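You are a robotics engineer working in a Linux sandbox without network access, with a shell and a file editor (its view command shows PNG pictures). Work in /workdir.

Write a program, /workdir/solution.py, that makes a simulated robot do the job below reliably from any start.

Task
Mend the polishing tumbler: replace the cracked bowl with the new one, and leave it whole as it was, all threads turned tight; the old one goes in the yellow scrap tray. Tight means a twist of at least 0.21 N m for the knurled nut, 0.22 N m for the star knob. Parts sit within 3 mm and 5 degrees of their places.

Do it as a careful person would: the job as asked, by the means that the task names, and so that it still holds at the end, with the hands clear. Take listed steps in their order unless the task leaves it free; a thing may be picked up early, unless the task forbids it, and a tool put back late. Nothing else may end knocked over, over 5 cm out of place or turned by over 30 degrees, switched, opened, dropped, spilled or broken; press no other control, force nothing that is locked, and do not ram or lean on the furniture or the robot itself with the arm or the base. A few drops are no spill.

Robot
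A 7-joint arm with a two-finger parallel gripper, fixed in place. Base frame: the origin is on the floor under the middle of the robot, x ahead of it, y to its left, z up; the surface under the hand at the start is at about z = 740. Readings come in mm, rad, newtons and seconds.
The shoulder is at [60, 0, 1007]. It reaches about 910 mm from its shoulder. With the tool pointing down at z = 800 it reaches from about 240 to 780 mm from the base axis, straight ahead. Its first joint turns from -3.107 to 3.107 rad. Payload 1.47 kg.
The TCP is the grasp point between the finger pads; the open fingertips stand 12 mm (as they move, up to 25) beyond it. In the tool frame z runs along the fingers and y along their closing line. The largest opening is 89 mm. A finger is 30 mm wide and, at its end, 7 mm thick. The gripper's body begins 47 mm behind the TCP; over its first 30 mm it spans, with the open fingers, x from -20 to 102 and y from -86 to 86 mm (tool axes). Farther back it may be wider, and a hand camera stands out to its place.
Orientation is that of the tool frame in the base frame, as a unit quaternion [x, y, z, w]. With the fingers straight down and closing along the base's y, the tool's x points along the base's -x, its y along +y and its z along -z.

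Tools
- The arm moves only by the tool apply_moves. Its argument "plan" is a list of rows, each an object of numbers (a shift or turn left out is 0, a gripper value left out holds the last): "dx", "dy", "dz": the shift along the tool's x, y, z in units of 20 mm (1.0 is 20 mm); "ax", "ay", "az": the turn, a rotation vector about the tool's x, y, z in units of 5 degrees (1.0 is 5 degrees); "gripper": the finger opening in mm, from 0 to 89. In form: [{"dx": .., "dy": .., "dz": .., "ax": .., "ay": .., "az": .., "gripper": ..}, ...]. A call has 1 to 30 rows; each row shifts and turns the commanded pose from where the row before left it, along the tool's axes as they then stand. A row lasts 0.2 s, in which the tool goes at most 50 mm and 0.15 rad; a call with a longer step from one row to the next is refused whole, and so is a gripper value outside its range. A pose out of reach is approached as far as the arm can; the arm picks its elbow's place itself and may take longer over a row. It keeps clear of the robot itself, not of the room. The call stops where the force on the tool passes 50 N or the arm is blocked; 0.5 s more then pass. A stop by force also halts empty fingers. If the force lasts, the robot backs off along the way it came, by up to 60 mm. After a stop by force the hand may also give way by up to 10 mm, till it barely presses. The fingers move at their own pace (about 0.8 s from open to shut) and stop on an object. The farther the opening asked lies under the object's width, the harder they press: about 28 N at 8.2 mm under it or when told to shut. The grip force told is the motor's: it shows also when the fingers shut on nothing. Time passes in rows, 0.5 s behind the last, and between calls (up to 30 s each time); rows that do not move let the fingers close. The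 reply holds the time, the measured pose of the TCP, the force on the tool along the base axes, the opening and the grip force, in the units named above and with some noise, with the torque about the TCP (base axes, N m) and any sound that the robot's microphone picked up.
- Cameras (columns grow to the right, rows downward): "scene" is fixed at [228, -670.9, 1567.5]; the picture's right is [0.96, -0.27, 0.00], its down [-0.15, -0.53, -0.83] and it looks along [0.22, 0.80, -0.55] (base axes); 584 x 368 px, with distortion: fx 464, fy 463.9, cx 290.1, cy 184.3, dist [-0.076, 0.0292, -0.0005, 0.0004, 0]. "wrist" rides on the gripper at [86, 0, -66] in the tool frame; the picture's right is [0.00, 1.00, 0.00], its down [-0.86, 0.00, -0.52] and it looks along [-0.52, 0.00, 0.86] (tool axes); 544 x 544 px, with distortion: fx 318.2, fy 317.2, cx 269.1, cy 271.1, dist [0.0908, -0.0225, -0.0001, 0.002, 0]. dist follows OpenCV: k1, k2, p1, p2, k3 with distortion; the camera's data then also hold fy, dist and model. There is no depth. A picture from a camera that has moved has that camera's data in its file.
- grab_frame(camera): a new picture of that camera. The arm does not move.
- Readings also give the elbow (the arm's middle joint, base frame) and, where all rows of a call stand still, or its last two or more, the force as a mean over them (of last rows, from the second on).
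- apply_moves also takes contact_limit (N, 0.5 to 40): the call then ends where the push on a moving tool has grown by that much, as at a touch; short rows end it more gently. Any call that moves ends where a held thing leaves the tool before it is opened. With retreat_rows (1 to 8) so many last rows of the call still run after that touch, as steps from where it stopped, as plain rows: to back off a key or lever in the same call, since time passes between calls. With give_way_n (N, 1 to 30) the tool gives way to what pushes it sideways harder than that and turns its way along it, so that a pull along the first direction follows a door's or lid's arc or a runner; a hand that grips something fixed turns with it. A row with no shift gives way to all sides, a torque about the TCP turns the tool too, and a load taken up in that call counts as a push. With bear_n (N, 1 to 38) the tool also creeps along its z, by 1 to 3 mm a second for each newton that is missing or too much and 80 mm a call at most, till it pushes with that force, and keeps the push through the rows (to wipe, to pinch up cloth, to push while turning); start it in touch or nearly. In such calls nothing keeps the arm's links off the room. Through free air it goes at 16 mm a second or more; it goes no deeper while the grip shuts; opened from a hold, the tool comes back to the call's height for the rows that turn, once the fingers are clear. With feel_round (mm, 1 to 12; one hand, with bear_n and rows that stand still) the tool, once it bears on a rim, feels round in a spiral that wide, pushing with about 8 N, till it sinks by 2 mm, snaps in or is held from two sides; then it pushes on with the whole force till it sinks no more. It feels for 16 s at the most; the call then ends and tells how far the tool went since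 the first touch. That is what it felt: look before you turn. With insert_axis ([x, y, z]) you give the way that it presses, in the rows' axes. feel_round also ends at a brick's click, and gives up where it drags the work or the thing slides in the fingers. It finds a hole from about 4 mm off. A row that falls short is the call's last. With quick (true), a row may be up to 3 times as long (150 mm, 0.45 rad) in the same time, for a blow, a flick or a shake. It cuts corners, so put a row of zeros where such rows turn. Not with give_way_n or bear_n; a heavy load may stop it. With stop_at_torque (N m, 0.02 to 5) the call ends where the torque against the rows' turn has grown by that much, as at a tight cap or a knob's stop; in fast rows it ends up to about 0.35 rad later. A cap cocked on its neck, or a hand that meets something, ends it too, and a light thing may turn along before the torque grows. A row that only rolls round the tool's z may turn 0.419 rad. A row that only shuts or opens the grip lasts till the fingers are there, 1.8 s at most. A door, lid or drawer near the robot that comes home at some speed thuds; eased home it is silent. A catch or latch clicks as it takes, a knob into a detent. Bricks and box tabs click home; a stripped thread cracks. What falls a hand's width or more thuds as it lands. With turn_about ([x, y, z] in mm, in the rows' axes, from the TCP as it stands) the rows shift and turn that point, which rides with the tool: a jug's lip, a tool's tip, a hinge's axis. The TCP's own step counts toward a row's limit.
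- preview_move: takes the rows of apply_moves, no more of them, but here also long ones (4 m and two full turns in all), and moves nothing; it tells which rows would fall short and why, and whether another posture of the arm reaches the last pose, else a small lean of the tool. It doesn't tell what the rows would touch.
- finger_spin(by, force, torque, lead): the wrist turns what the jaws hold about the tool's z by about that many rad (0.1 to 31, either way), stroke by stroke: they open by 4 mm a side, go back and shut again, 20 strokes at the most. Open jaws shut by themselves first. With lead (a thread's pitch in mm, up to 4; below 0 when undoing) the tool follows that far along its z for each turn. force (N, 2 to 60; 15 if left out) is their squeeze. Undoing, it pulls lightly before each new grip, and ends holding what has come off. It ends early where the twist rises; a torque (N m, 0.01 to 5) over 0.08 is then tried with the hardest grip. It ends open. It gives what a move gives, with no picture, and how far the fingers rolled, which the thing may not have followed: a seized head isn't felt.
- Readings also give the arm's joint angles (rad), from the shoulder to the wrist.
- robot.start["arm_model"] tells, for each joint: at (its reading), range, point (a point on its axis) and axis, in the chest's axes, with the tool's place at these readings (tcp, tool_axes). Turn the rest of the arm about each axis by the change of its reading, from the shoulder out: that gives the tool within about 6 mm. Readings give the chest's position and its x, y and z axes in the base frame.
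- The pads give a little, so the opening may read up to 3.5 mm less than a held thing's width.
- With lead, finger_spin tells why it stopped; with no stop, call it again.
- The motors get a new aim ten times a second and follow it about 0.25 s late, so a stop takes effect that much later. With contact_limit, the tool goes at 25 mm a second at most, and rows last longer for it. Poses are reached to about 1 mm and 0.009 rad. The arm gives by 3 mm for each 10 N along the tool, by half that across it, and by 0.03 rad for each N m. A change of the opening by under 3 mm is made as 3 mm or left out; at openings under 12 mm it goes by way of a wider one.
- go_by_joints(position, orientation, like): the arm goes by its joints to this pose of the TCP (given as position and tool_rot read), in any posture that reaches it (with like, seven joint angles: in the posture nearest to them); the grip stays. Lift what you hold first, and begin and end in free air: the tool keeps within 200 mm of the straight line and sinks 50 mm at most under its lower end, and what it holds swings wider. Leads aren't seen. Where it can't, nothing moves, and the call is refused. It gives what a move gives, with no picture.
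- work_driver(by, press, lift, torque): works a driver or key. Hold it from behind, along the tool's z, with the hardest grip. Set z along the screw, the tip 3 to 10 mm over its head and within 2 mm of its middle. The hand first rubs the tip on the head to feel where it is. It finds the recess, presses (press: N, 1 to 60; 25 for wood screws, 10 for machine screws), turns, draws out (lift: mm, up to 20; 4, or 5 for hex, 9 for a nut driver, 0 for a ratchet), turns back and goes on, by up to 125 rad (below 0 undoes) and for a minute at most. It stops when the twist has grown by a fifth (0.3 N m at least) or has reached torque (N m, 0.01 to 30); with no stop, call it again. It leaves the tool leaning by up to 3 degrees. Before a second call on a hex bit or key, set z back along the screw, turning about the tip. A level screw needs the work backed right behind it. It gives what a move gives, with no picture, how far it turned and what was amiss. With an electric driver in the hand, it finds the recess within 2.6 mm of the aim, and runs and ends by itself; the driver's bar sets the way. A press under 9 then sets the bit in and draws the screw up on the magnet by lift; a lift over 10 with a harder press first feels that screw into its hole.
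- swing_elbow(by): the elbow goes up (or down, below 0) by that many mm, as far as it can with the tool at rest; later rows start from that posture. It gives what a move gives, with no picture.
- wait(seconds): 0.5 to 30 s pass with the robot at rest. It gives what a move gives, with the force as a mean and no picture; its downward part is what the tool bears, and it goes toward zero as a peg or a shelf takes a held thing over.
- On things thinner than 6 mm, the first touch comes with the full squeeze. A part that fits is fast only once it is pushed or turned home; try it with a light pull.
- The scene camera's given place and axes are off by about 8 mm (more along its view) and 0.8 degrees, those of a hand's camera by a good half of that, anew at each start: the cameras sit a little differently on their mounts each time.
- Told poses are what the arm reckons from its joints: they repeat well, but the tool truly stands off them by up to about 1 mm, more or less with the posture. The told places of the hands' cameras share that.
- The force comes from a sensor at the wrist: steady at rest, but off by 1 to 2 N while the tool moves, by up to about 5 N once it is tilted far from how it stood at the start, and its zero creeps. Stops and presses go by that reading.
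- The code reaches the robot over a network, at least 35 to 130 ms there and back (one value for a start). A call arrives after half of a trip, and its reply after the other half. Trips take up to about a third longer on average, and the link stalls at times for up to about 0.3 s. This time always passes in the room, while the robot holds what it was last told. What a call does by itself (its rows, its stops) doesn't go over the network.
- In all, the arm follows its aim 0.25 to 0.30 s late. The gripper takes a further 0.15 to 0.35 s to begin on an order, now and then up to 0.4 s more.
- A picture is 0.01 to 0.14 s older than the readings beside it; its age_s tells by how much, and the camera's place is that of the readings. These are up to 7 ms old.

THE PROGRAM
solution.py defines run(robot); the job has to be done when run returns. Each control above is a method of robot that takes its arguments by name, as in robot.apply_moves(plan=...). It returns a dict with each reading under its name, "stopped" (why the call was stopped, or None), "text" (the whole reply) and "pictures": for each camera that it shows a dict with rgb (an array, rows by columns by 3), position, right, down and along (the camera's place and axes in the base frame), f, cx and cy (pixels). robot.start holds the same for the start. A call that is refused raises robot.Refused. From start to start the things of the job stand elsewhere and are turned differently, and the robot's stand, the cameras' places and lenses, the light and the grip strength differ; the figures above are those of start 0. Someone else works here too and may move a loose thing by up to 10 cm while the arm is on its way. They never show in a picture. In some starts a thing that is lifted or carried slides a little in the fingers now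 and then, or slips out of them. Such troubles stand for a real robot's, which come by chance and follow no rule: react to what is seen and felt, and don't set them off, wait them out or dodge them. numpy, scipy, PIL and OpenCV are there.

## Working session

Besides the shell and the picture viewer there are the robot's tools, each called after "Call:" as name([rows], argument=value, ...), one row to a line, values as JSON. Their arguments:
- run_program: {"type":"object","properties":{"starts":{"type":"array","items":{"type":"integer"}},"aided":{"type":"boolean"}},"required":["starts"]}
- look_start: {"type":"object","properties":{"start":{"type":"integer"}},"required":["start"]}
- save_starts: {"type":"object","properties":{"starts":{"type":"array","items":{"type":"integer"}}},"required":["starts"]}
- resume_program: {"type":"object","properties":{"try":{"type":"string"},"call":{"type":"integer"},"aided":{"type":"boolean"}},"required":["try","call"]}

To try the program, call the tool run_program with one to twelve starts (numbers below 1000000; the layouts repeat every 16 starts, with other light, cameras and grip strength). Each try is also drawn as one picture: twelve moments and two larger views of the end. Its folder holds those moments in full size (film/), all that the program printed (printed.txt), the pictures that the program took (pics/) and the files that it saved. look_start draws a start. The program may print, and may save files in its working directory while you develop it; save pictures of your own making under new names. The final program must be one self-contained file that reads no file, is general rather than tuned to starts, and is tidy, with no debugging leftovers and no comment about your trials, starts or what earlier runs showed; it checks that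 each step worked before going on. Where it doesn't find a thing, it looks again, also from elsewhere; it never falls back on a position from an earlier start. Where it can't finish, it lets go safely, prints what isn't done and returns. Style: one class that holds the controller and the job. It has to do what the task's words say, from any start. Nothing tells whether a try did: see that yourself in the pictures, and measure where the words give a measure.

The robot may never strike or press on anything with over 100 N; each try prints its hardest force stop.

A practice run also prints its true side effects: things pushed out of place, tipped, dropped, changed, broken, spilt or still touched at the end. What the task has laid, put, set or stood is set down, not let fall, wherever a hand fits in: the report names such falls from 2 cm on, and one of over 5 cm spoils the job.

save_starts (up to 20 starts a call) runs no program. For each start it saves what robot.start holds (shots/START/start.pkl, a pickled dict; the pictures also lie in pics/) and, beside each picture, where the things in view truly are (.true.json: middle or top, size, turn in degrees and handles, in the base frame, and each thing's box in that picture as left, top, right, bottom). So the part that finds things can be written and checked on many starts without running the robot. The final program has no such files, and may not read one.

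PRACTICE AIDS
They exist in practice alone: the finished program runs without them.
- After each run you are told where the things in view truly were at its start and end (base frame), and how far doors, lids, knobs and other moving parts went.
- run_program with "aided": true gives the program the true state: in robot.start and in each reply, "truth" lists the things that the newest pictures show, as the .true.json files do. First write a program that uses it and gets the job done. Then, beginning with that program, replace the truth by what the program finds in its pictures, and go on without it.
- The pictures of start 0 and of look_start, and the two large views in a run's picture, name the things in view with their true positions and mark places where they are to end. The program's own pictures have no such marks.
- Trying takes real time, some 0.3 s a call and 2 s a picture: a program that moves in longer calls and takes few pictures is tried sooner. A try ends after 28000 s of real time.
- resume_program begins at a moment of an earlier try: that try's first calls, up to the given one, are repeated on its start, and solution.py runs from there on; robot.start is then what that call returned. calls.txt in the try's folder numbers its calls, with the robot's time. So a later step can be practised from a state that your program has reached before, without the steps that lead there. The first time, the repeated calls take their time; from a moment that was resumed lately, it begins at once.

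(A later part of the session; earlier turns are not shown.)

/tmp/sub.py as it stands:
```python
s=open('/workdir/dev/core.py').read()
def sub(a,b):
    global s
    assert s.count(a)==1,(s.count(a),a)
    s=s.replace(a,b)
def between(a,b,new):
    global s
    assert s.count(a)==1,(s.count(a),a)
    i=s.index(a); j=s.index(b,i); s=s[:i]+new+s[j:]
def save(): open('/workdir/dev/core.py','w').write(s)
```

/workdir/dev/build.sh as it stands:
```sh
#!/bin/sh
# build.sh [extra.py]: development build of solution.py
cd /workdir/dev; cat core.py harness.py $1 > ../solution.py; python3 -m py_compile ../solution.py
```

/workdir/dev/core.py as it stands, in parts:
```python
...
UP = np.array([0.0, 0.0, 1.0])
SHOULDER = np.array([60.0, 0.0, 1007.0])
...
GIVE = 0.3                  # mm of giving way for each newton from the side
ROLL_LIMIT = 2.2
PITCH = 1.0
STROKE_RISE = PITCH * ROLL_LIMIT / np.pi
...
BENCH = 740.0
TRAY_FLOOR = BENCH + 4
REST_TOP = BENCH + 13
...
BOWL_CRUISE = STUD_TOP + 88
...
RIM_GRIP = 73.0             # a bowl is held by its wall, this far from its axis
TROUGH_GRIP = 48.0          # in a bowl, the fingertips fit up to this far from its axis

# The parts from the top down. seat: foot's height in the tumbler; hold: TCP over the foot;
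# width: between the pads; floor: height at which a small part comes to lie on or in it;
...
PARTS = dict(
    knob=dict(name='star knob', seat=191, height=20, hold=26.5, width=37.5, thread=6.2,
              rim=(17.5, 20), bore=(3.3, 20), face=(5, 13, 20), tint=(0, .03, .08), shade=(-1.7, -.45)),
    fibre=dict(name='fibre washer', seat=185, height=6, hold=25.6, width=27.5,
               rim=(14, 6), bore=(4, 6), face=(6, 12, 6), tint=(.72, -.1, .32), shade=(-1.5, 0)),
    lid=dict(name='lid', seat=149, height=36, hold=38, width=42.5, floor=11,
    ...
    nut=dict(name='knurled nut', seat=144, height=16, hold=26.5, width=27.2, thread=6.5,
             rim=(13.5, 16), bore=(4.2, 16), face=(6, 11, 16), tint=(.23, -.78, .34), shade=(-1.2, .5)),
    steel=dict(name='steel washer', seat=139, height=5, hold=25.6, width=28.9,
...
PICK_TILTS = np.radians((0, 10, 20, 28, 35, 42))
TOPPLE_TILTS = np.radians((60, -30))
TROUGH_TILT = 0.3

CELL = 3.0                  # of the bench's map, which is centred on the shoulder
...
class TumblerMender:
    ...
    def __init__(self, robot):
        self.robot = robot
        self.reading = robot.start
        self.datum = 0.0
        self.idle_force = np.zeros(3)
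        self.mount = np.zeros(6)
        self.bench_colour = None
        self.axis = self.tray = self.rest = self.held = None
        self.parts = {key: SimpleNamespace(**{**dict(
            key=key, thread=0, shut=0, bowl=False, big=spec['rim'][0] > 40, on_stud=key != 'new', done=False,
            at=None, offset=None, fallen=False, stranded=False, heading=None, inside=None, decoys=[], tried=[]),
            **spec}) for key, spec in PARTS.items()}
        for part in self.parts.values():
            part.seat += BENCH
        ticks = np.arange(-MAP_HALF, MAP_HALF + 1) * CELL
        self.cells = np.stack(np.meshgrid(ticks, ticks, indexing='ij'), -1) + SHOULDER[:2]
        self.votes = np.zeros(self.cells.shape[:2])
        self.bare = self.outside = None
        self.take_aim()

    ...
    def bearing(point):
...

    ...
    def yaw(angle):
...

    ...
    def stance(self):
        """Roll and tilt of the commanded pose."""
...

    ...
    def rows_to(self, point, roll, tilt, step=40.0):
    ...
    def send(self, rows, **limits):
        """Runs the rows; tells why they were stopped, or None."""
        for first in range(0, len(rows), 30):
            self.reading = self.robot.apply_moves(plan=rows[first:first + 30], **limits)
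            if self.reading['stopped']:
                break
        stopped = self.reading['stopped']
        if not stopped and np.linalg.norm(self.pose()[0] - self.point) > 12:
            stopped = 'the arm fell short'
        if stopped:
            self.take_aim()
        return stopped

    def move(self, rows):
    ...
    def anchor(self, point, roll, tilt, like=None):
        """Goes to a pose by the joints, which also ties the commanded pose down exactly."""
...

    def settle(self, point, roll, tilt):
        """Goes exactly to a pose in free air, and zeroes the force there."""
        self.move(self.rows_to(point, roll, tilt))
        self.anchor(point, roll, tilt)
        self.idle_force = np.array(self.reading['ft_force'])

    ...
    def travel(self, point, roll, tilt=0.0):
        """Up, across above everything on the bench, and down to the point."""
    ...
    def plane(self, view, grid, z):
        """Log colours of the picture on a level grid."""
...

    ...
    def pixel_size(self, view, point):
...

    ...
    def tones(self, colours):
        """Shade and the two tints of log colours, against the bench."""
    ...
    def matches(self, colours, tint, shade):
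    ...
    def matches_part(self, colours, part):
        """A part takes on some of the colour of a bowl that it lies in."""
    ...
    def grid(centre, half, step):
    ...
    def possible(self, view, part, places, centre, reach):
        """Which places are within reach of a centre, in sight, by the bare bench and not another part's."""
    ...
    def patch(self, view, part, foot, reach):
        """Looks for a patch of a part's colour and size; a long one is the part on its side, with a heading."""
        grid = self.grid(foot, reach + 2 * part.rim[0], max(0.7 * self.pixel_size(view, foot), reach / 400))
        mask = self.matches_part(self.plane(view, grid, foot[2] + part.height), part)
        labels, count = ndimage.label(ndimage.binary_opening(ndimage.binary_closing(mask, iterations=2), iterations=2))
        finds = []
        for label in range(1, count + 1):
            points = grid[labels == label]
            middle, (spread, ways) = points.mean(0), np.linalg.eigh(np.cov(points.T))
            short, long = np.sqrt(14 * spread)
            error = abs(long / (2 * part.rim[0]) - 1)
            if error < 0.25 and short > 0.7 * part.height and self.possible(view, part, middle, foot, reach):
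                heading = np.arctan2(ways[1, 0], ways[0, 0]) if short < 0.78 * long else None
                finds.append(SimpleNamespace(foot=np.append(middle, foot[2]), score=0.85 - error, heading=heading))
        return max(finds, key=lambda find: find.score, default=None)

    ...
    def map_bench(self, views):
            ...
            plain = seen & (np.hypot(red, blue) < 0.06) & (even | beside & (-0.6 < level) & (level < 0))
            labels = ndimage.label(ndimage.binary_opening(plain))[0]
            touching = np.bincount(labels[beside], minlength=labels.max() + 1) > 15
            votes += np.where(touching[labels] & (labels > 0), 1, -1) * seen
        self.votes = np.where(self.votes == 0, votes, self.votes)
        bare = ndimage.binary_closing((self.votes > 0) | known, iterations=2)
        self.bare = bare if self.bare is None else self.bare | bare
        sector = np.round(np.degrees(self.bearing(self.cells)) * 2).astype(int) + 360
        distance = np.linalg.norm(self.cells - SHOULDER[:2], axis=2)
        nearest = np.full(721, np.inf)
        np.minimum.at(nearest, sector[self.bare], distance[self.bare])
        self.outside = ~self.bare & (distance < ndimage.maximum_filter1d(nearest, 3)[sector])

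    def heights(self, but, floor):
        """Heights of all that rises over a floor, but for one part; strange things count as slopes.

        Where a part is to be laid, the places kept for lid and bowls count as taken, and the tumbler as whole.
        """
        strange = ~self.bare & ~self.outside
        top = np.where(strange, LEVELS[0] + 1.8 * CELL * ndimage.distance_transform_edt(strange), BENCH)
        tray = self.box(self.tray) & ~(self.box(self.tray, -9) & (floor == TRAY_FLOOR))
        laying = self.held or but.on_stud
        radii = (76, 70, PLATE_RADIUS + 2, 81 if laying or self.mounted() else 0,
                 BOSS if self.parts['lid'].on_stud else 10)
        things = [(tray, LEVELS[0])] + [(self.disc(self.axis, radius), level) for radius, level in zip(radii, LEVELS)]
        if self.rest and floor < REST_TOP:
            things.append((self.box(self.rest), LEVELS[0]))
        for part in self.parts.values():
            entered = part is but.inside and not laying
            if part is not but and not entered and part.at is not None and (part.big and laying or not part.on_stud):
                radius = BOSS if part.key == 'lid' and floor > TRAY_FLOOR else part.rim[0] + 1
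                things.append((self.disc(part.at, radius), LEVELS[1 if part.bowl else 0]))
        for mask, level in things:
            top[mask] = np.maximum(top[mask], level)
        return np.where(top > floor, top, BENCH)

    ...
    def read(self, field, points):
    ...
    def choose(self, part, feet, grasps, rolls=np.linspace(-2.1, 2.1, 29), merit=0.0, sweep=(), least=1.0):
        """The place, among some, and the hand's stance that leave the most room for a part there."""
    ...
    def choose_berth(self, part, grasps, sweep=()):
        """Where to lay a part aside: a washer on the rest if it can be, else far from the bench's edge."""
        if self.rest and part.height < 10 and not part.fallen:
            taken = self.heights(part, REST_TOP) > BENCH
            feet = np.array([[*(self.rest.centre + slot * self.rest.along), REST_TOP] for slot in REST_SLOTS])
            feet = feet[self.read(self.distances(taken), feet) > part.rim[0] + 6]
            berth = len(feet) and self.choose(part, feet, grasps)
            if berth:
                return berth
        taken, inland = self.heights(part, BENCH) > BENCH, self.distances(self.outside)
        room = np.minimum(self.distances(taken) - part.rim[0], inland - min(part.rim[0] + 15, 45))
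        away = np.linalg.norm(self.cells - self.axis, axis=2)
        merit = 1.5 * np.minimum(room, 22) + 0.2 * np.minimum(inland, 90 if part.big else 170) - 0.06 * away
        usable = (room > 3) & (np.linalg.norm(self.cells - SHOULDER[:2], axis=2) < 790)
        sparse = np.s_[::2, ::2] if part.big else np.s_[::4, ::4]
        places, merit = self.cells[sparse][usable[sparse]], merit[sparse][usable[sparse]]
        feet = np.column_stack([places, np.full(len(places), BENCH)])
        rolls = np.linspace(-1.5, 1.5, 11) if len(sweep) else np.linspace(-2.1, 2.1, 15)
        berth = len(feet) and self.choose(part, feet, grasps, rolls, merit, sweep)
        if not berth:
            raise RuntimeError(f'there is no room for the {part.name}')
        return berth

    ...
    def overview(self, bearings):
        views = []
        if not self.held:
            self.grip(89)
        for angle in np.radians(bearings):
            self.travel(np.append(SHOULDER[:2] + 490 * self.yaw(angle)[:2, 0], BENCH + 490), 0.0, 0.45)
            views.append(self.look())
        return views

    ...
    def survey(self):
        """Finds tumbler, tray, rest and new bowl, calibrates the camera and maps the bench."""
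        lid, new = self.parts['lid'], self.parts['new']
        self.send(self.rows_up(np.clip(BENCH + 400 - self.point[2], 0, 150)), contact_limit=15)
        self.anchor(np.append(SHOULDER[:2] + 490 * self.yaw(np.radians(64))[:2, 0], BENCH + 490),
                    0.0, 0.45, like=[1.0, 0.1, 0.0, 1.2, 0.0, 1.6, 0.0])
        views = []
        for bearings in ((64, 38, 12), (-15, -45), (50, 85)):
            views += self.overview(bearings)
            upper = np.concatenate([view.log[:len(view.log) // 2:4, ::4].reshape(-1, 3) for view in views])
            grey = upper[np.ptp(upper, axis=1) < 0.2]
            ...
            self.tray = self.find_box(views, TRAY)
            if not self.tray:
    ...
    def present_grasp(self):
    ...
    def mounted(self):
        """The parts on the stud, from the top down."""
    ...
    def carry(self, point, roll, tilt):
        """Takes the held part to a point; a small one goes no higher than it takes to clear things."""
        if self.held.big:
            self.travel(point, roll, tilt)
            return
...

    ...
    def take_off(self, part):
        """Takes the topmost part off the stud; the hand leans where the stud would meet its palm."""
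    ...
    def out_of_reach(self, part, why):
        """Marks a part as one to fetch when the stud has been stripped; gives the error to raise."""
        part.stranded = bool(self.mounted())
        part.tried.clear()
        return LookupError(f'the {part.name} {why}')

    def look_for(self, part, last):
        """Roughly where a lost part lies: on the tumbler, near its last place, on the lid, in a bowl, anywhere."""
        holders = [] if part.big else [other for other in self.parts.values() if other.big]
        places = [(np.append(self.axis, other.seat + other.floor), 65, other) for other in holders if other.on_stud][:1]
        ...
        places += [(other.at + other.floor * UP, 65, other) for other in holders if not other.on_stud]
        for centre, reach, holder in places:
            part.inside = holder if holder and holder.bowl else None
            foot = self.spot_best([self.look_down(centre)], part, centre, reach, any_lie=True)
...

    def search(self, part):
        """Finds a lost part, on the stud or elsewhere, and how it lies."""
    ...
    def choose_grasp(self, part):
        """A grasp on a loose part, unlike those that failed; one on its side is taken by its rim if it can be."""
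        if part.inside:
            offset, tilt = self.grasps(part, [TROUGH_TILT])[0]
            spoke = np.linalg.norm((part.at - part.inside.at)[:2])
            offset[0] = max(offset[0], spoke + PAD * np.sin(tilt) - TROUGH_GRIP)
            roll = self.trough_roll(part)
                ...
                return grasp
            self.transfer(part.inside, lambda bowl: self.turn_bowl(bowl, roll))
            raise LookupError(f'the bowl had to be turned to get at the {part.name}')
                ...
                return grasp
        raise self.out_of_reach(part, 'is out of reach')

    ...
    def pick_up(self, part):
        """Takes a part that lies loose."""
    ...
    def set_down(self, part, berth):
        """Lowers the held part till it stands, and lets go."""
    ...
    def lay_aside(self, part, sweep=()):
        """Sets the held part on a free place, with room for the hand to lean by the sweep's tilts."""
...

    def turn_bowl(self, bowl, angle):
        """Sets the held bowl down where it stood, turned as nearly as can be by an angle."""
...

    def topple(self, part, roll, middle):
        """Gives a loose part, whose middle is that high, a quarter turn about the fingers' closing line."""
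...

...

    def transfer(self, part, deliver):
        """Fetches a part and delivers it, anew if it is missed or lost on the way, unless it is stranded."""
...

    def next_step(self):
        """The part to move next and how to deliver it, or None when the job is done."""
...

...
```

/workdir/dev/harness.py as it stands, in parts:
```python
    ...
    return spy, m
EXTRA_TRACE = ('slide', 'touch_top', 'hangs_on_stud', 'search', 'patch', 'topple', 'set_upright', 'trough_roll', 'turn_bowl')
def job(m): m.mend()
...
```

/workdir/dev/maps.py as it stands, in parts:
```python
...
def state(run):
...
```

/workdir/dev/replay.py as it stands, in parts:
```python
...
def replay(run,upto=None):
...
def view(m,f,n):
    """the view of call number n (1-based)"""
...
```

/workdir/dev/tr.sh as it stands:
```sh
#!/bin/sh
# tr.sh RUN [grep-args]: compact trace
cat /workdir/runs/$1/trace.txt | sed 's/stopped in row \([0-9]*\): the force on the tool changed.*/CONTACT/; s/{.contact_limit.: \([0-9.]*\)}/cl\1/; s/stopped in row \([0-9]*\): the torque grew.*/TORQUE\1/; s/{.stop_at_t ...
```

```bash
cd /workdir/dev; cat > /tmp/a.py <<'EOF'
import sys,re; sys.path.insert(0,'/workdir/dev')
from maps import *
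from scipy import ndimage
names=dict(knob='star knob',fibre='red fibre washer',nut='knurled nut',steel='thick steel washer',cushion='rubber cushion')
for run in sorted(glob.glob('/workdir/runs/02[4-7]_start*')):
    run=run.split('/')[-1]
    t=open(f'/workdir/runs/{run}/trace.txt').read().split('\n')
    if not any(l.startswith(' patch') and 'foot' in l for l in t): continue
    try: m,f,g=state(run)
    except Exception as e: print(run,e); continue
    truth={}; T={}
    for n,c in enumerate(f.calls,1):
        if not isinstance(c[2],str):
            for x in c[2].get('truth') or []: truth[x['name']]=x
        T[n]=dict(truth)
    pic=None; out=[]; seen=set()
    for l in t:
        a=re.match(r'\s+#(\d+) pic',l)
        if a: pic=int(a[1])
        a=re.match(r' patch \(view,(\w+),.*foot=\[(.*?)\]',l)
        if not a: continue
        p=m.parts[a[1]]; foot=np.array(eval(a[2])); key=(a[1],tuple(np.round(foot/15)))
        if key in seen: continue
        seen.add(key)
        v=view(m,f,pic); grid=m.grid(foot,2*p.rim[0],0.7*m.pixel_size(v,foot)); col=m.plane(v,grid,foot[2]+p.height)
        p.inside=m.parts['new'] if 0 else None
        mask=m.matches(col,(p.tint[0],p.tint[1]+.03,p.tint[2]+.03),p.shade)
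        lab,_=ndimage.label(ndimage.binary_opening(ndimage.binary_closing(mask,iterations=2),iterations=2))
        r=np.linalg.norm(grid-foot[:2],axis=2); k=np.bincount(lab[r<p.rim[0]],minlength=2)[1:].argmax()+1
        inner=lab==k; ring=ndimage.binary_dilation(inner,iterations=4)&~ndimage.binary_dilation(inner,iterations=1)
        con=np.linalg.norm(np.nanmedian(col[inner],0)-np.nanmedian(col[ring],0)) if inner.any() else -1
        tr=T[pic].get(names[a[1]]); err=np.hypot(*(np.array(tr['centre'][:2])-foot[:2])) if tr else -1
        out.append('%s%s %.2f/%.2f'%(a[1][:3],'' if 0<=err<25 else '(FALSE)',con,np.nanmedian(m.tones(col[inner])[0]) if inner.any() else 0))
    print(run,' '.join(out))
EOF
timeout 570 python3 /tmp/a.py 2>&1 | cut -c1-300
```

```text
024_start39 nut(FALSE) 0.68/0.05 nut(FALSE) 0.80/-0.44
025_start49 cus(FALSE) 0.03/-0.56 cus(FALSE) -1.00/0.00 cus(FALSE) 0.07/-0.58
025_start50 cus 1.20/-0.87 cus 1.25/-0.87 nut 0.97/-0.62 nut 0.98/-0.62
025_start51 cus 0.99/-1.02 nut 0.71/-0.42 nut 0.65/-0.41
025_start52 kno 0.96/-0.84 kno 0.78/-0.76
025_start53 kno 1.16/-0.90
025_start54 fib 0.78/-0.47 nut(FALSE) 0.64/-0.46 cus 1.06/-0.89 cus 1.05/-0.95
025_start55 cus 0.35/-0.92 cus 0.35/-0.91 cus 1.09/-0.87 cus 1.08/-0.91 nut 0.71/0.03
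025_start56 cus 1.19/-1.01 ste 1.59/0.36 ste 1.50/0.22
025_start57 kno 0.95/-0.91
025_start63 nut(FALSE) 0.33/-0.48
026_start32 kno 0.27/-1.00 kno 0.24/-0.79 fib 0.66/-0.73 fib 0.65/-0.72 fib 0.69/-0.81
026_start33 kno 0.38/-0.86 kno 0.42/-0.78 fib 0.62/-0.82 fib 0.68/-0.85 fib 0.64/-0.68 fib 0.66/-0.68 fib 0.63/-0.76
026_start35 kno 0.30/-0.86 kno 0.42/-0.78 fib 0.68/-0.86 fib 0.76/-0.84 fib 0.68/-0.84 fib 0.66/-0.86 fib 0.62/-0.85
026_start38 kno(FALSE) -1.00/0.00
027_start32 kno(FALSE) 1.24/-0.98 kno(FALSE) 1.25/-0.98 nut(FALSE) 1.04/-0.56 nut(FALSE) 1.62/-0.24 nut(FALSE) 1.37/-0.29 nut(FALSE) 1.30/-0.21 nut(FALSE) 1.30/-0.21
027_start33 nut 0.43/-1.13 cus 1.41/-0.96 nut(FALSE) 0.53/-0.47
027_start34 nut 0.69/0.03 ste 1.84/0.23 ste 1.66/0.35 ste 1.71/0.33 ste(FALSE) 0.10/-0.56
027_start35 nut 0.62/-1.03 nut 0.95/-0.77 nut 1.31/-0.36 nut 1.21/-0.30 nut 1.29/-0.15 nut 1.28/-0.17
027_start36 cus 0.27/-0.88 cus 0.30/-0.96 ste 1.58/0.14 ste(FALSE) 0.07/-0.59 ste(FALSE) 0.08/-0.57 ste(FALSE) 0.12/-0.56 ste(FALSE) 0.35/-0.32 ste(FALSE) 0.06/-0.44 ste(FALSE) 0.09/-0.54 ste 1.64/0.18
027_start37 cus 0.80/-0.90 cus 0.89/-0.92
027_start38 cus 0.53/-1.12 cus 0.40/-1.26 cus 0.48/-1.25 cus 0.48/-1.19 cus 0.56/-1.22 cus 1.13/-0.91 nut 0.64/-0.50 nut 0.70/-0.15
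027_start39 nut 1.04/-0.47 nut 0.97/-0.39 nut 0.70/-0.11 kno 0.87/-0.80
```

```bash
cd /workdir/dev; cp core.py core_v5.py; cat > /tmp/e.py <<'EOF'
exec(open('/tmp/sub.py').read())
sub("tint=(.23, -.78, .34), shade=(-1.2, .5)","tint=(.23, -.78, .34), shade=(-1.7, .5)")
sub("""TROUGH_GRIP = 48.0          # in a bowl, the fingertips fit up to this far from its axis
""","""TROUGH_GRIP = 48.0          # in a bowl, the fingertips fit up to this far from its axis
TROUGH_RANGE = 730.0        # from the shoulder to the farthest bowl that the hand gets into
""")
sub("""TROUGH_TILT = 0.3
""","""TOPPLE_ROLLS = (-1.5, -1.2, 0.0, 1.2, 1.5)      # these keep the leaning hand off the wrist's dead point
TROUGH_TILT = 0.3
FELL_SHORT = 'the arm fell short'
""")
sub("""            at=None, offset=None, fallen=False, stranded=False, heading=None, inside=None, decoys=[], tried=[]),
            **spec}) for key, spec in PARTS.items()}""","""            at=None, offset=None, fallen=False, stranded=False, heading=None, inside=None, turn=0.0,
            decoys=[], tried=[]), **spec}) for key, spec in PARTS.items()}""")
sub("stopped = 'the arm fell short'","stopped = FELL_SHORT")
sub("""        if stopped:
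            raise RuntimeError('a move was stopped: ' + stopped)

    def feel""","""        if stopped == FELL_SHORT:
            raise LookupError(stopped)
        if stopped:
            raise RuntimeError('a move was stopped: ' + stopped)

    def feel""")
sub("""    def settle(self, point, roll, tilt):""","""    def lookout(self, bearing):
        return np.append(SHOULDER[:2] + 490 * self.yaw(bearing)[:2, 0], BENCH + 490)

    def unwind(self):
        \"\"\"Where shoulder or wrist has wound up, lifts the hand clear and takes the plain posture again.\"\"\"
        joints, bearing, (roll, tilt) = self.reading['joint angles'], float(self.bearing(self.point)), self.stance()
        if max(abs(joints[2]), abs(joints[4])) > 1.4:
            high = self.lookout(bearing) - 30 * UP
            self.send(self.rows_to([*self.point[:2], BENCH + 360], roll, tilt) + self.rows_to(high, 0.0, tilt))
            self.anchor(high, 0.0, tilt, like=[bearing, *PLAIN_POSTURE])

    def settle(self, point, roll, tilt):""")
sub("""ROLL_LIMIT = 2.2
""","""PLAIN_POSTURE = (0.1, 0.0, 1.2, 0.0, 1.6, 0.0)   # joints 2 to 7
ROLL_LIMIT = 2.2
""")
sub("self.travel(np.append(SHOULDER[:2] + 490 * self.yaw(angle)[:2, 0], BENCH + 490), 0.0, 0.45)","self.travel(self.lookout(angle), 0.0, 0.45)")
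sub("""        self.anchor(np.append(SHOULDER[:2] + 490 * self.yaw(np.radians(64))[:2, 0], BENCH + 490),
                    0.0, 0.45, like=[1.0, 0.1, 0.0, 1.2, 0.0, 1.6, 0.0])""","""        self.anchor(self.lookout(np.radians(64)), 0.0, 0.45, like=[1.0, *PLAIN_POSTURE])""")
between("""        mask = self.matches_part(self.plane(view, grid, foot[2] + part.height), part)""","""        return max(finds, key=lambda find: find.score, default=None)""",
"""        colours = self.plane(view, grid, foot[2] + part.height)
        mask = ndimage.binary_closing(self.matches_part(colours, part), iterations=2)
        labels, count = ndimage.label(ndimage.binary_opening(mask, iterations=2))
        finds = []
        for label in range(1, count + 1):
            blob = labels == label
            middle, (spread, ways) = grid[blob].mean(0), np.linalg.eigh(np.cov(grid[blob].T))
            short, long = np.sqrt(14 * spread)
            error = abs(long / (2 * part.rim[0]) - 1)
            if error > 0.25 or short < 0.7 * part.height or not self.possible(view, part, middle, foot, reach):
                continue
            around = ndimage.binary_dilation(blob, iterations=4) & ~ndimage.binary_dilation(blob)
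            if np.linalg.norm(np.median(colours[blob], 0) - np.median(colours[around], 0)) > 0.17:
                heading = np.arctan2(ways[1, 0], ways[0, 0]) if short < 0.78 * long else None
                finds.append(SimpleNamespace(foot=np.append(middle, foot[2]), score=0.85 - error, heading=heading))
""")
sub("(floor == TRAY_FLOOR))","(TRAY_FLOOR <= floor < REST_TOP))")
sub("""        usable = (room > 3) & (np.linalg.norm(self.cells - SHOULDER[:2], axis=2) < 790)
""","""        distance = np.linalg.norm(self.cells - SHOULDER[:2], axis=2)
        merit -= 60 * (distance > TROUGH_RANGE) * part.bowl
        usable = (room > 3) & (distance < 790)
""")
sub("rolls = np.linspace(-1.5, 1.5, 11) if len(sweep)","rolls = TOPPLE_ROLLS if len(sweep)")
sub("""        if self.held.big:
            self.travel(point, roll, tilt)""","""        if self.held.big or tilt > 0.4:
            self.travel(point, roll, tilt)""")
sub("""        part.stranded = bool(self.mounted())
        part.tried.clear()
""","""        part.stranded, part.tried, part.decoys = bool(self.mounted()), [], []
""")
sub("""        \"\"\"Roughly where a lost part lies: on the tumbler, near its last place, on the lid, in a bowl, anywhere.\"\"\"
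""","""        \"\"\"Roughly where a lost part lies: on the tumbler, near its last place, on the lid, in a bowl, anywhere.\"\"\"
""")
sub("""        for centre, reach, holder in places:
""","""        if part.inside:
            places.sort(key=lambda place: place[2] is not part.inside)
        for centre, reach, holder in places:
""")
between("""            self.transfer(part.inside, lambda bowl""","""        raise self.out_of_reach(part, 'is out of reach')""",
"""            part.inside.turn = roll
            self.transfer(part.inside, self.turn_bowl)
            raise LookupError(f'the bowl had to be turned to get at the {part.name}')
        plain = [(offset, tilt) for offset, tilt in self.grasps(part, PICK_TILTS if part.big or part.fallen else [0.0])
                 if offset[1] * part.turn <= 0]
        shifted = [(plain[0][0] + [shift, 0, 0], 0.0) for shift in (-10, 10) if part.fallen]
        choices = [np.linspace(-2.1, 2.1, 29)]
        if part.heading is not None:
            choices.insert(0, self.bearing(part.at) - part.heading + np.pi * np.arange(-2, 3))
        for rolls, (grasps, least) in product(choices, ((plain, 1), (plain + shifted, -12))):
            rolls = [roll for roll in rolls
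                     if abs(roll) < ROLL_LIMIT and all(abs(roll - other) > 0.4 for other in part.tried)]
            grasp = self.choose(part, part.at, grasps, rolls, least=least)
            if grasp:
                return grasp
""")
between("""    def turn_bowl(self, bowl, angle):""","""    def topple(""","""    def turn_bowl(self, bowl):
        \"\"\"Sets the held bowl down where it stood, as nearly as can be with its turn; a far one is brought nearer.\"\"\"
        wanted, bowl.turn = self.stance()[0] - bowl.turn, 0.0
        if np.linalg.norm((bowl.at - SHOULDER)[:2]) < TROUGH_RANGE + 10:
            for roll in sorted(np.linspace(-2.1, 2.1, 29), key=lambda roll: -np.cos(roll - wanted)):
                berth = self.choose(bowl, bowl.at, self.present_grasp(), [roll])
                if berth and self.set_down(bowl, berth):
                    return
        self.lay_aside(bowl)

""")
between("""    def transfer(self, part, deliver):""","""    def next_step(""","""    def fetch(self, part, lost):
        if lost:
            self.search(part)
        if part.on_stud:
            self.take_off(part)
        else:
            self.pick_up(part)

    def transfer(self, part, deliver):
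        \"\"\"Fetches a part and delivers it, anew if it is missed or lost on the way, unless it is stranded.\"\"\"
        lost, part.stranded, part.done = part.fallen or part.stranded, False, False
        for _ in range(10):
            try:
                self.unwind()
                if not self.held:
                    self.fetch(part, lost)
                deliver(part)
                return
            except LookupError as trouble:
                print(f'{trouble}; ' + ('stripping the stud to get at it' if part.stranded else 'trying again'))
                lost = True
            if part.stranded:
                return
        raise RuntimeError(f'the {part.name} could not be moved')

""")
save()
EOF
python3 /tmp/e.py; awk 'length>120' core.py; sed -i "s/'trough_roll', 'turn_bowl')/'trough_roll', 'turn_bowl', 'unwind')/" harness.py; ./build.sh x_chaos.py; grep -n "offset\[1\] \* part.turn" core.py
```

```text
991:                 if offset[1] * part.turn <= 0]
```

```bash
cd /workdir/dev; cat > /tmp/e.py <<'EOF'
exec(open('/tmp/sub.py').read())
between("""        if max(abs(joints[2]), abs(joints[4])) > 1.4:""","""    def settle(""","""        if max(abs(joints[2]), abs(joints[4])) < 1.4:
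            return
        high = self.lookout(bearing) - 30 * UP
        self.send(self.rows_to([*self.point[:2], BENCH + 360], roll, tilt) + self.rows_to(high, 0.0, tilt))
        if self.point[2] > BOWL_CRUISE + 50:
            with suppress(self.robot.Refused):
                self.anchor(high, 0.0, tilt, like=[bearing, *PLAIN_POSTURE])

""")
save()
EOF
python3 /tmp/e.py; ./build.sh x_chaos.py; python3 - <<'EOF'
import sys,io,contextlib; sys.path.insert(0,'/workdir/dev')
from replay import *
m,f,lines,g=replay('027_start35',140); print(lines[-3:])
EOF
```

```text
the arm fell short; trying again
the knurled nut slipped from the fingers; trying again
the knurled nut lies in the bowl; stripping the stud to get at it
['  #139 apply1  t315.6 p[343.2, 200.7, 849.5] F[0.9, -0.5, 0.2] Tz0.03 g35.5 j7 -2.023  ', "  #140 apply2 {'contact_limit': 4.0} t318.4 p[343.6, 200.7, 794.5] F[1.1, -0.2, 0.3] Tz0.04 g35.5 j7 -2.136  ", 'at 140: apply_moves']
```

Call:
run_program(starts=[32,33,34,35,36,37,38], aided=true)

```text
start 32: the program ran to its end; ended at 1145 s after 560 calls; force stops 0; side effects: none; picture: runs/028_start32/film.png
truly, at the start (base frame, mm): tumbler base middle [509.0, 336.0, 843.0], turned -91.0 degrees; new bowl middle [489.0, 541.0, 775.0], turned -52.0 degrees; tumbler lid middle [509.0, 336.0, 907.0], turned -91.0 degrees; red fibre washer middle [509.0, 336.0, 928.0], turned -91.0 degrees; star knob middle [509.0, 336.0, 941.0], turned -91.0 degrees; cracked bowl middle [509.0, 336.0, 860.0], turned -91.0 degrees; yellow scrap tray top [560.0, 126.0, 744.0], turned 92.0 degrees; ribbed washer rest middle [388.0, 110.0, 746.0], turned -90.0 degrees; yellow scrap tray middle [560.0, 126.0, 752.0], turned -88.0 degrees
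truly, at the end (base frame, mm): tumbler base middle [508.0, 336.0, 843.0], turned -91.0 degrees; new bowl middle [508.0, 335.0, 860.0], turned -41.0 degrees; tumbler lid middle [508.0, 336.0, 907.0], turned -14.0 degrees; red fibre washer middle [509.0, 336.0, 928.0], turned -91.0 degrees; star knob middle [508.0, 336.0, 941.0], turned -144.0 degrees; cracked bowl middle [561.0, 123.0, 779.0], turned -32.0 degrees; yellow scrap tray top [562.0, 127.0, 744.0], turned 91.0 degrees; tumbler leaflet middle [799.0, 307.0, 873.0], turned -86.0 degrees; yellow scrap tray middle [562.0, 127.0, 752.0], turned -89.0 degrees; ribbed washer rest middle [388.0, 110.0, 746.0], turned -90.0 degrees
DROP cushion any off #135 d176 z846
the rubber cushion slipped from the fingers; trying again
DROP cushion bowl on #226 d49 z996
the rubber cushion slipped from the fingers; trying again
the rubber cushion lies in the bowl; stripping the stud to get at it
the bowl had to be turned to get at the rubber cushion; trying again
DROP knob any on #454 d146 z893
the star knob slipped from the fingers; trying again
The tumbler is mended.
t 1145.2 calls 560

start 33: the program ran to its end; ended at 130 s after 61 calls; force stops 0; side effects: none; picture: runs/028_start33/film.png
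truly, at the start (base frame, mm): tumbler base middle [635.0, 314.0, 843.0], turned -122.0 degrees; new bowl middle [478.0, 546.0, 775.0], turned -110.0 degrees; tumbler lid middle [635.0, 314.0, 907.0], turned -122.0 degrees; red fibre washer middle [635.0, 314.0, 928.0], turned -122.0 degrees; star knob middle [635.0, 314.0, 941.0], turned -122.0 degrees; cracked bowl middle [635.0, 314.0, 860.0], turned -122.0 degrees; yellow scrap tray top [598.0, 95.0, 744.0], turned 90.0 degrees; ribbed washer rest middle [438.0, 110.0, 746.0], turned -90.0 degrees; yellow scrap tray middle [598.0, 95.0, 752.0], turned -90.0 degrees
truly, at the end (base frame, mm): tumbler base middle [635.0, 314.0, 843.0], turned -122.0 degrees; new bowl middle [478.0, 546.0, 775.0], turned -110.0 degrees; tumbler lid middle [635.0, 314.0, 907.0], turned -122.0 degrees; red fibre washer middle [635.0, 314.0, 928.0], turned -122.0 degrees; star knob middle [646.0, 365.0, 908.0], turned -52.0 degrees; cracked bowl middle [635.0, 314.0, 860.0], turned -122.0 degrees; yellow scrap tray top [598.0, 95.0, 744.0], turned 90.0 degrees; tumbler leaflet middle [883.0, 342.0, 873.0], turned -91.0 degrees; yellow scrap tray middle [598.0, 95.0, 752.0], turned -90.0 degrees; ribbed washer rest middle [438.0, 110.0, 746.0], turned -90.0 degrees; bore cleaner bottle middle [672.0, 724.0, 790.0], turned -90.0 degrees
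DROP knob any off #44 d15 z996
the star knob slipped from the fingers; trying again
Stopped: it found no way there; nothing moved. Not done: fit the new bowl, scrap the cracked bowl, fit the rubber cushion, fit the steel washer, fit the knurled nut, fit the lid, fit the fibre washer, fit the star knob.
t 130.3 calls 61

start 34: the program ran to its end; ended at 1073 s after 528 calls; force stops 0; side effects: none; picture: runs/028_start34/film.png
truly, at the start (base frame, mm): tumbler base middle [482.0, 486.0, 843.0], turned -91.0 degrees; new bowl middle [441.0, 677.0, 775.0], turned -95.0 degrees; tumbler lid middle [482.0, 486.0, 907.0], turned -91.0 degrees; red fibre washer middle [482.0, 486.0, 928.0], turned -91.0 degrees; star knob middle [482.0, 486.0, 941.0], turned -91.0 degrees; cracked bowl middle [482.0, 486.0, 860.0], turned -91.0 degrees; yellow scrap tray top [541.0, 258.0, 744.0], turned 83.0 degrees; ribbed washer rest middle [388.0, 260.0, 746.0], turned -90.0 degrees
truly, at the end (base frame, mm): tumbler base middle [478.0, 486.0, 843.0], turned -91.0 degrees; new bowl middle [478.0, 486.0, 860.0], turned -101.0 degrees; tumbler lid middle [478.0, 486.0, 907.0], turned -92.0 degrees; red fibre washer middle [479.0, 486.0, 928.0], turned -89.0 degrees; star knob middle [478.0, 486.0, 941.0], turned -10.0 degrees; cracked bowl middle [543.0, 257.0, 779.0], turned 78.0 degrees; yellow scrap tray top [541.0, 258.0, 744.0], turned 83.0 degrees; yellow scrap tray middle [541.0, 258.0, 752.0], turned -97.0 degrees; ribbed washer rest middle [388.0, 260.0, 746.0], turned -90.0 degrees; tumbler leaflet middle [839.0, 500.0, 873.0], turned -99.0 degrees
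the lid slipped from the fingers; trying again
DROP nut any off #115 d11 z996
the knurled nut slipped from the fingers; trying again
the knurled nut lies in the bowl; stripping the stud to get at it
DROP cushion bowl off #152 d32 z996
the rubber cushion slipped from the fingers; trying again
the rubber cushion lies in the bowl; stripping the stud to get at it
the bowl had to be turned to get at the rubber cushion; trying again
DROP knob any on #459 d80 z946
the star knob slipped from the fingers; trying again
The tumbler is mended.
t 1072.7 calls 528

start 35: the program ran to its end; ended at 1258 s after 641 calls; force stops 0; side effects: none; picture: runs/028_start35/film.png
truly, at the start (base frame, mm): tumbler base middle [368.0, 365.0, 843.0], turned -108.0 degrees; new bowl middle [345.0, 557.0, 775.0], turned -88.0 degrees; tumbler lid middle [368.0, 365.0, 907.0], turned -108.0 degrees; red fibre washer middle [368.0, 365.0, 928.0], turned -108.0 degrees; star knob middle [368.0, 365.0, 941.0], turned -108.0 degrees; cracked bowl middle [368.0, 365.0, 860.0], turned -108.0 degrees; yellow scrap tray top [505.0, 155.0, 744.0], turned 91.0 degrees
truly, at the end (base frame, mm): tumbler base middle [368.0, 365.0, 843.0], turned -108.0 degrees; new bowl middle [369.0, 365.0, 860.0], turned 10.0 degrees; tumbler lid middle [368.0, 365.0, 907.0], turned -109.0 degrees; red fibre washer middle [368.0, 365.0, 928.0], turned -110.0 degrees; star knob middle [368.0, 365.0, 941.0], turned -69.0 degrees; cracked bowl middle [509.0, 155.0, 779.0], turned -59.0 degrees; yellow scrap tray top [505.0, 155.0, 744.0], turned 91.0 degrees; ribbed washer rest middle [338.0, 160.0, 746.0], turned -90.0 degrees; yellow scrap tray middle [505.0, 155.0, 752.0],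 turned -89.0 degrees
DROP nut any off #103 d192 z846
the knurled nut slipped from the fingers; trying again
DROP cushion any off #158 d153 z893
the rubber cushion slipped from the fingers; trying again
DROP nut bowl on #304 d32 z996
the knurled nut slipped from the fingers; trying again
the knurled nut lies in the bowl; stripping the stud to get at it
the star knob is not where it was; trying again
The tumbler is mended.
t 1258.3 calls 641

start 36: the program ran to its end; ended at 491 s after 248 calls; force stops 0; side effects: none; picture: runs/028_start36/film.png
truly, at the start (base frame, mm): tumbler base middle [489.0, 317.0, 843.0], turned -71.0 degrees; new bowl middle [500.0, 550.0, 775.0], turned -80.0 degrees; tumbler lid middle [489.0, 317.0, 907.0], turned -71.0 degrees; red fibre washer middle [489.0, 317.0, 928.0], turned -71.0 degrees; star knob middle [489.0, 317.0, 941.0], turned -71.0 degrees; cracked bowl middle [489.0, 317.0, 860.0], turned -71.0 degrees; yellow scrap tray top [580.0, 108.0, 744.0], turned 90.0 degrees
truly, at the end (base frame, mm): tumbler base middle [489.0, 317.0, 843.0], turned -70.0 degrees; new bowl middle [500.0, 550.0, 775.0], turned -80.0 degrees; rubber cushion middle [440.0, 158.0, 757.0], turned 37.0 degrees; thick steel washer middle [588.0, 143.0, 752.0], turned 91.0 degrees; tumbler lid middle [666.0, 306.0, 758.0], turned -80.0 degrees; knurled nut middle [642.0, 411.0, 748.0], turned 161.0 degrees; star knob middle [605.0, 449.0, 750.0], turned -137.0 degrees; cracked bowl middle [581.0, 107.0, 779.0], turned -122.0 degrees; yellow scrap tray top [580.0, 108.0, 744.0], turned 90.0 degrees; ribbed washer rest middle [437.0, 110.0, 746.0], turned -90.0 degrees; yellow scrap tray middle [580.0, 108.0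, 752.0], turned -90.0 degrees; tumbler leaflet middle [857.0, 415.0, 873.0], turned -80.0 degrees
the fibre washer slipped from the fingers; trying again
DROP steel bowl off #145 d30 z996
the steel washer slipped from the fingers; trying again
the steel washer lies in the bowl; stripping the stud to get at it
the bowl had to be turned to get at the steel washer; trying again
Stopped: the steel washer is stuck on the stud. Not done: fit the new bowl, scrap the cracked bowl, fit the rubber cushion, fit the steel washer, fit the knurled nut, fit the lid, fit the fibre washer, fit the star knob.
t 490.8 calls 248

start 37: the program ran to its end; ended at 1018 s after 570 calls; force stops 0; side effects: none; picture: runs/028_start37/film.png
truly, at the start (base frame, mm): tumbler base middle [467.0, 520.0, 843.0], turned -106.0 degrees; new bowl middle [451.0, 723.0, 775.0], turned -78.0 degrees; tumbler lid middle [467.0, 520.0, 907.0], turned -106.0 degrees; red fibre washer middle [467.0, 520.0, 928.0], turned -106.0 degrees; star knob middle [467.0, 520.0, 941.0], turned -106.0 degrees; cracked bowl middle [467.0, 520.0, 860.0], turned -106.0 degrees; yellow scrap tray top [552.0, 305.0, 744.0], turned 88.0 degrees; ribbed washer rest middle [388.0, 310.0, 746.0], turned -90.0 degrees; yellow scrap tray middle [552.0, 305.0, 752.0], turned -92.0 degrees
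truly, at the end (base frame, mm): tumbler base middle [468.0, 522.0, 843.0], turned -104.0 degrees; new bowl middle [468.0, 523.0, 860.0], turned -55.0 degrees; rubber cushion middle [463.0, 528.0, 877.0], turned -113.0 degrees; thick steel washer middle [388.0, 262.0, 755.0], turned 67.0 degrees; tumbler lid middle [756.0, 289.0, 758.0], turned -135.0 degrees; red fibre washer middle [388.0, 311.0, 756.0], turned -114.0 degrees; knurled nut middle [162.0, 121.0, 54.0], turned 120.0 degrees; star knob middle [607.0, 450.0, 750.0], turned 123.0 degrees; cracked bowl middle [554.0, 306.0, 779.0], turned -46.0 degrees; yellow scrap tray top [552.0, 305.0, 744.0], turned 88.0 degrees; ribbed washer rest middle [389.0, 311.0, 746.0], turned -90.0 degrees; yellow scrap tray middle [552.0, 305.0, 752.0], turned -92.0 degrees; tumbler leaflet middle [827.0, 603.0, 873.0], turned -106.0 degrees
DROP nut any off #103 d73 z969
the knurled nut slipped from the fingers; trying again
the knurled nut lies in the bowl; stripping the stud to get at it
the cracked bowl slipped from the fingers; trying again
DROP steel bowl on #241 d36 z996
the steel washer slipped from the fingers; trying again
the steel washer lies in the bowl; stripping the stud to get at it
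the bowl had to be turned to get at the steel washer; trying again
the steel washer slipped from the fingers; trying again
DROP nut any on #455 d167 z871
the knurled nut slipped from the fingers; trying again
what looked like the knurled nut is something else; trying again
what looked like the knurled nut is something else; trying again
the knurled nut cannot be found; stripping the stud to get at it
the hand was stopped on its way to the rubber cushion; trying again
the rubber cushion lies in the bowl; stripping the stud to get at it
Stopped: the tumbler was lost from sight. Not done: fit the new bowl, fit the rubber cushion, fit the steel washer, fit the knurled nut, fit the lid, fit the fibre washer, fit the star knob.
t 1017.7 calls 570

start 38: the program ran to its end; ended at 747 s after 430 calls; force stops 0; side effects: none; picture: runs/028_start38/film.png
truly, at the start (base frame, mm): tumbler base middle [486.0, 372.0, 843.0], turned -89.0 degrees; new bowl middle [444.0, 569.0, 775.0], turned -90.0 degrees; tumbler lid middle [486.0, 372.0, 907.0], turned -89.0 degrees; red fibre washer middle [486.0, 372.0, 928.0], turned -89.0 degrees; star knob middle [486.0, 372.0, 941.0], turned -89.0 degrees; cracked bowl middle [486.0, 372.0, 860.0], turned -89.0 degrees; yellow scrap tray top [535.0, 166.0, 744.0], turned 92.0 degrees; ribbed washer rest middle [338.0, 160.0, 746.0], turned -90.0 degrees
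truly, at the end (base frame, mm): tumbler base middle [486.0, 372.0, 843.0], turned -88.0 degrees; new bowl middle [325.0, 618.0, 775.0], turned -81.0 degrees; rubber cushion middle [404.0, 390.0, 756.0], turned 74.0 degrees; thick steel washer middle [560.0, 507.0, 742.0], turned -18.0 degrees; tumbler lid middle [323.0, 443.0, 758.0], turned -19.0 degrees; red fibre washer middle [341.0, 111.0, 756.0], turned -110.0 degrees; knurled nut middle [629.0, 305.0, 748.0], turned 123.0 degrees; star knob middle [605.0, 462.0, 750.0], turned -72.0 degrees; cracked bowl middle [538.0, 164.0, 779.0], turned -29.0 degrees; yellow scrap tray top [535.0, 166.0, 744.0], turned 92.0 degrees; ribbed washer rest middle [339.0, 160.0, 746.0], turned -90.0 degrees; yellow scrap tray middle [535.0, 166.0, 752.0], turned -88.0 degrees
DROP steel any off #119 d55 z970
the steel washer slipped from the fingers; trying again
the steel washer lies in the bowl; stripping the stud to get at it
DROP cushion any on #212 d60 z946
the rubber cushion slipped from the fingers; trying again
what looked like the rubber cushion is something else; trying again
the rubber cushion is out of reach; stripping the stud to get at it
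the hand was stopped on its way to the rubber cushion; trying again
the rubber cushion is out of reach; trying again
the hand was stopped on its way to the rubber cushion; trying again
the rubber cushion is out of reach; trying again
the hand was stopped on its way to the rubber cushion; trying again
the rubber cushion is out of reach; trying again
the hand was stopped on its way to the rubber cushion; trying again
the rubber cushion is out of reach; trying again
the hand was stopped on its way to the rubber cushion; trying again
the rubber cushion is out of reach; trying again
Stopped: the rubber cushion could not be moved. Not done: fit the new bowl, fit the rubber cushion, fit the steel washer, fit the knurled nut, fit the lid, fit the fibre washer, fit the star knob.
t 746.9 calls 430
```

```bash
cd /workdir/dev; ./tr.sh 028_start33 220 | tail -18; echo; ./tr.sh 028_start36 170 | sed -n '/turn_bowl/,$p' | head -32
```

```text
 patch (view,knob,[633.86,313.89,900.0],65) -> {foot=[643.56,361.52,900.0] score=0.73 heading=None} 
  #52 apply2  t120.9 p[590.4,331.6,1016.5] F[-0.3,-0.3,0.4] Tz0.01 g88.8 j7 -0.094  
  #53 apply1  t121.8 p[590.4,331.4,1015.5] F[-0.2,-0.2,0.5] Tz0.02 g88.8 j7 -0.096  
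  #54 pic
 spot (view,knob,[643.77,364.36,900.0],25) -> {foot=[643.91,364.4,900.0] score=0.96} 
 patch (view,knob,[643.77,364.36,900.0],25) -> {foot=[644.59,364.26,900.0] score=0.72 heading=None} 
 search (knob) -> None 
  #55 apply1  t123.6 p[590.4,331.4,1015.6] F[-0.3,-0.2,0.5] Tz0.01 g49.6 j7 -0.096  
 choose (knob,[644.59,364.26,900.0],(([0.0,0.0,-26.5],0.00),([4.17,0.0,- -> {score=37.99 foot=[644.59,364.26,900.0] point=[644.59,364.26,926.5] room=21.21 roll=-0.75 tilt=0.00 offset=[0.0,0.0,-26.5]} 
  #56 apply9  t126.5 p[628.4,354.8,1006.6] F[-0.1,0.3,-0.4] Tz0.01 g49.6 j7 -0.806  
  #57 pic
 spot (view,knob,[644.59,364.26,900.0],30) -> {foot=[644.49,366.32,900.0] score=0.97} 
  #58 apply1  t127.4 p[628.0,356.8,1004.1] F[-0.5,0.4,-0.2] Tz0.0 g49.6 j7 -0.803  
REFUSED go_by_joints it found no way there; nothing moved
!! pick_up: Refused('it found no way there; nothing moved')
  #60 apply1  t129.0 p[628.0,356.8,1004.3] F[-0.2,0.2,-0.2] Tz0.01 g63.6 j7 -0.803  
  #61 apply2 cl8.0 t130.3 p[627.2,356.0,1021.5] F[-0.4,0.2,-0.4] Tz0.0 g63.6 j7 -0.784  out of reach,approached as far as the arm can: row 1 (row 1: the arm is stretched; short by 5.0 mm and 0.0 rad)
 feel (1046.00,8.00) -> True err [-0.8,-0.8,0.0]

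== transfer (old,turn_bowl)
 unwind () -> None 
  #201 apply1  t420.5 p[485.1,89.8,1016.7] F[-0.1,0.2,0.0] Tz0.0 g32.4 j7 -0.037  
 choose (old,[582.55,106.56,744.0],(([0.0,73.0,-76.0],0.00),([2.08,73.0, -> {score=41.00 foot=[582.55,106.56,744.0] point=[587.2,33.7,820.0] room=26.00 roll=0.00 tilt=0.0
  #202 apply8  t423.0 p[587.5,34.0,900.3] F[0.3,-0.1,-0.3] Tz-0.01 g32.4 j7 0.007  
  #203 pic
 spot (view,old,[582.55,106.56,744.0],30) -> {foot=[582.13,107.39,744.0] score=0.54} 
  #204 apply1  t423.9 p[587.3,35.3,898.5] F[-0.1,0.0,-0.3] Tz-0.01 g32.4 j7 0.009  
  #205 go_by0  t424.8 p[586.8,34.4,899.5] F[-0.1,-0.1,0.0] Tz-0.01 g32.4 j7 0.007  
  #206 apply2 cl4.0 t428.5 p[587.4,34.7,820.7] F[-0.2,0.4,0.2] Tz-0.01 g32.4 j7 0.01  
  #207 apply1  t429.9 p[587.3,34.6,820.8] F[-0.5,0.1,0.2] Tz0.02 g5.0 j7 0.01  
  #208 apply1  t430.7 p[586.3,34.7,835.3] F[0.2,0.0,-1.9] Tz-0.01 g5.0 j7 0.014  
 choose (old,[582.13,107.39,744.0],(([0.0,73.0,-76.0],0.00)),(2.10)) -> {score=38.90 foot=[582.13,107.39,744.0] point=[511.53,125.95,820.0] room=26.00 roll=2.10 tilt=0.00
  #209 apply27  t436.9 p[511.6,126.0,900.5] F[0.2,-0.1,-1.7] Tz-0.01 g5.0 j7 2.103  
  #210 pic
 spot (view,new,[504.7,551.07,740.0],130) -> None 
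 weigh_up (old,view) -> None offset [-0.23,72.65,-78.21]
  #211 apply1  t437.9 p[511.3,125.4,893.6] F[-0.1,0.0,-1.9] Tz-0.01 g5.0 j7 2.105  
  #212 apply2 cl4.0 t440.8 p[511.6,125.6,838.2] F[0.3,-0.1,-1.7] Tz-0.01 g5.0 j7 2.115  
  #213 apply1 cl3.0 t442.5 p[512.1,125.6,821.0] F[-0.2,-0.1,-0.2] Tz-0.02 g5.0 j7 2.119 CONTACT
 feel (812.21) -> True err [0.28,-0.1,0.0]
  #214 apply2  t443.7 p[512.1,125.5,821.3] F[0.0,-0.1,0.1] Tz-0.01 g32.0 j7 2.121  
  #215 apply2  t444.7 p[511.2,125.5,865.5] F[-0.2,-0.1,0.1] Tz-0.02 g32.0 j7 2.112  
 turn_bowl (old) -> None 
!! pick_up: LookupError('the bowl had to be turned to get at the steel washer')
 unwind () -> None 
  #216 apply1  t446.1 p[511.5,125.5,865.8] F[-0.1,0.1,-0.1] Tz-0.02 g36.0 j7 2.112  
  #217 apply17  t450.2 p[439.7,280.8,1017.0] F[0.0,0.2,0.0] Tz0.0 g36.0 j7 -0.059  
  #218 apply1  t451.9 p[439.7,280.7,1017.4] F[0.0,0.0,0.2] Tz0.0 g88.9 j7 -0.059  
  #219 pic
 spot (view,steel,[490.49,318.07,879.0],5) -> {foot=[489.36,317.03,879.0] score=0.43} 
 search (steel) -> None 
```

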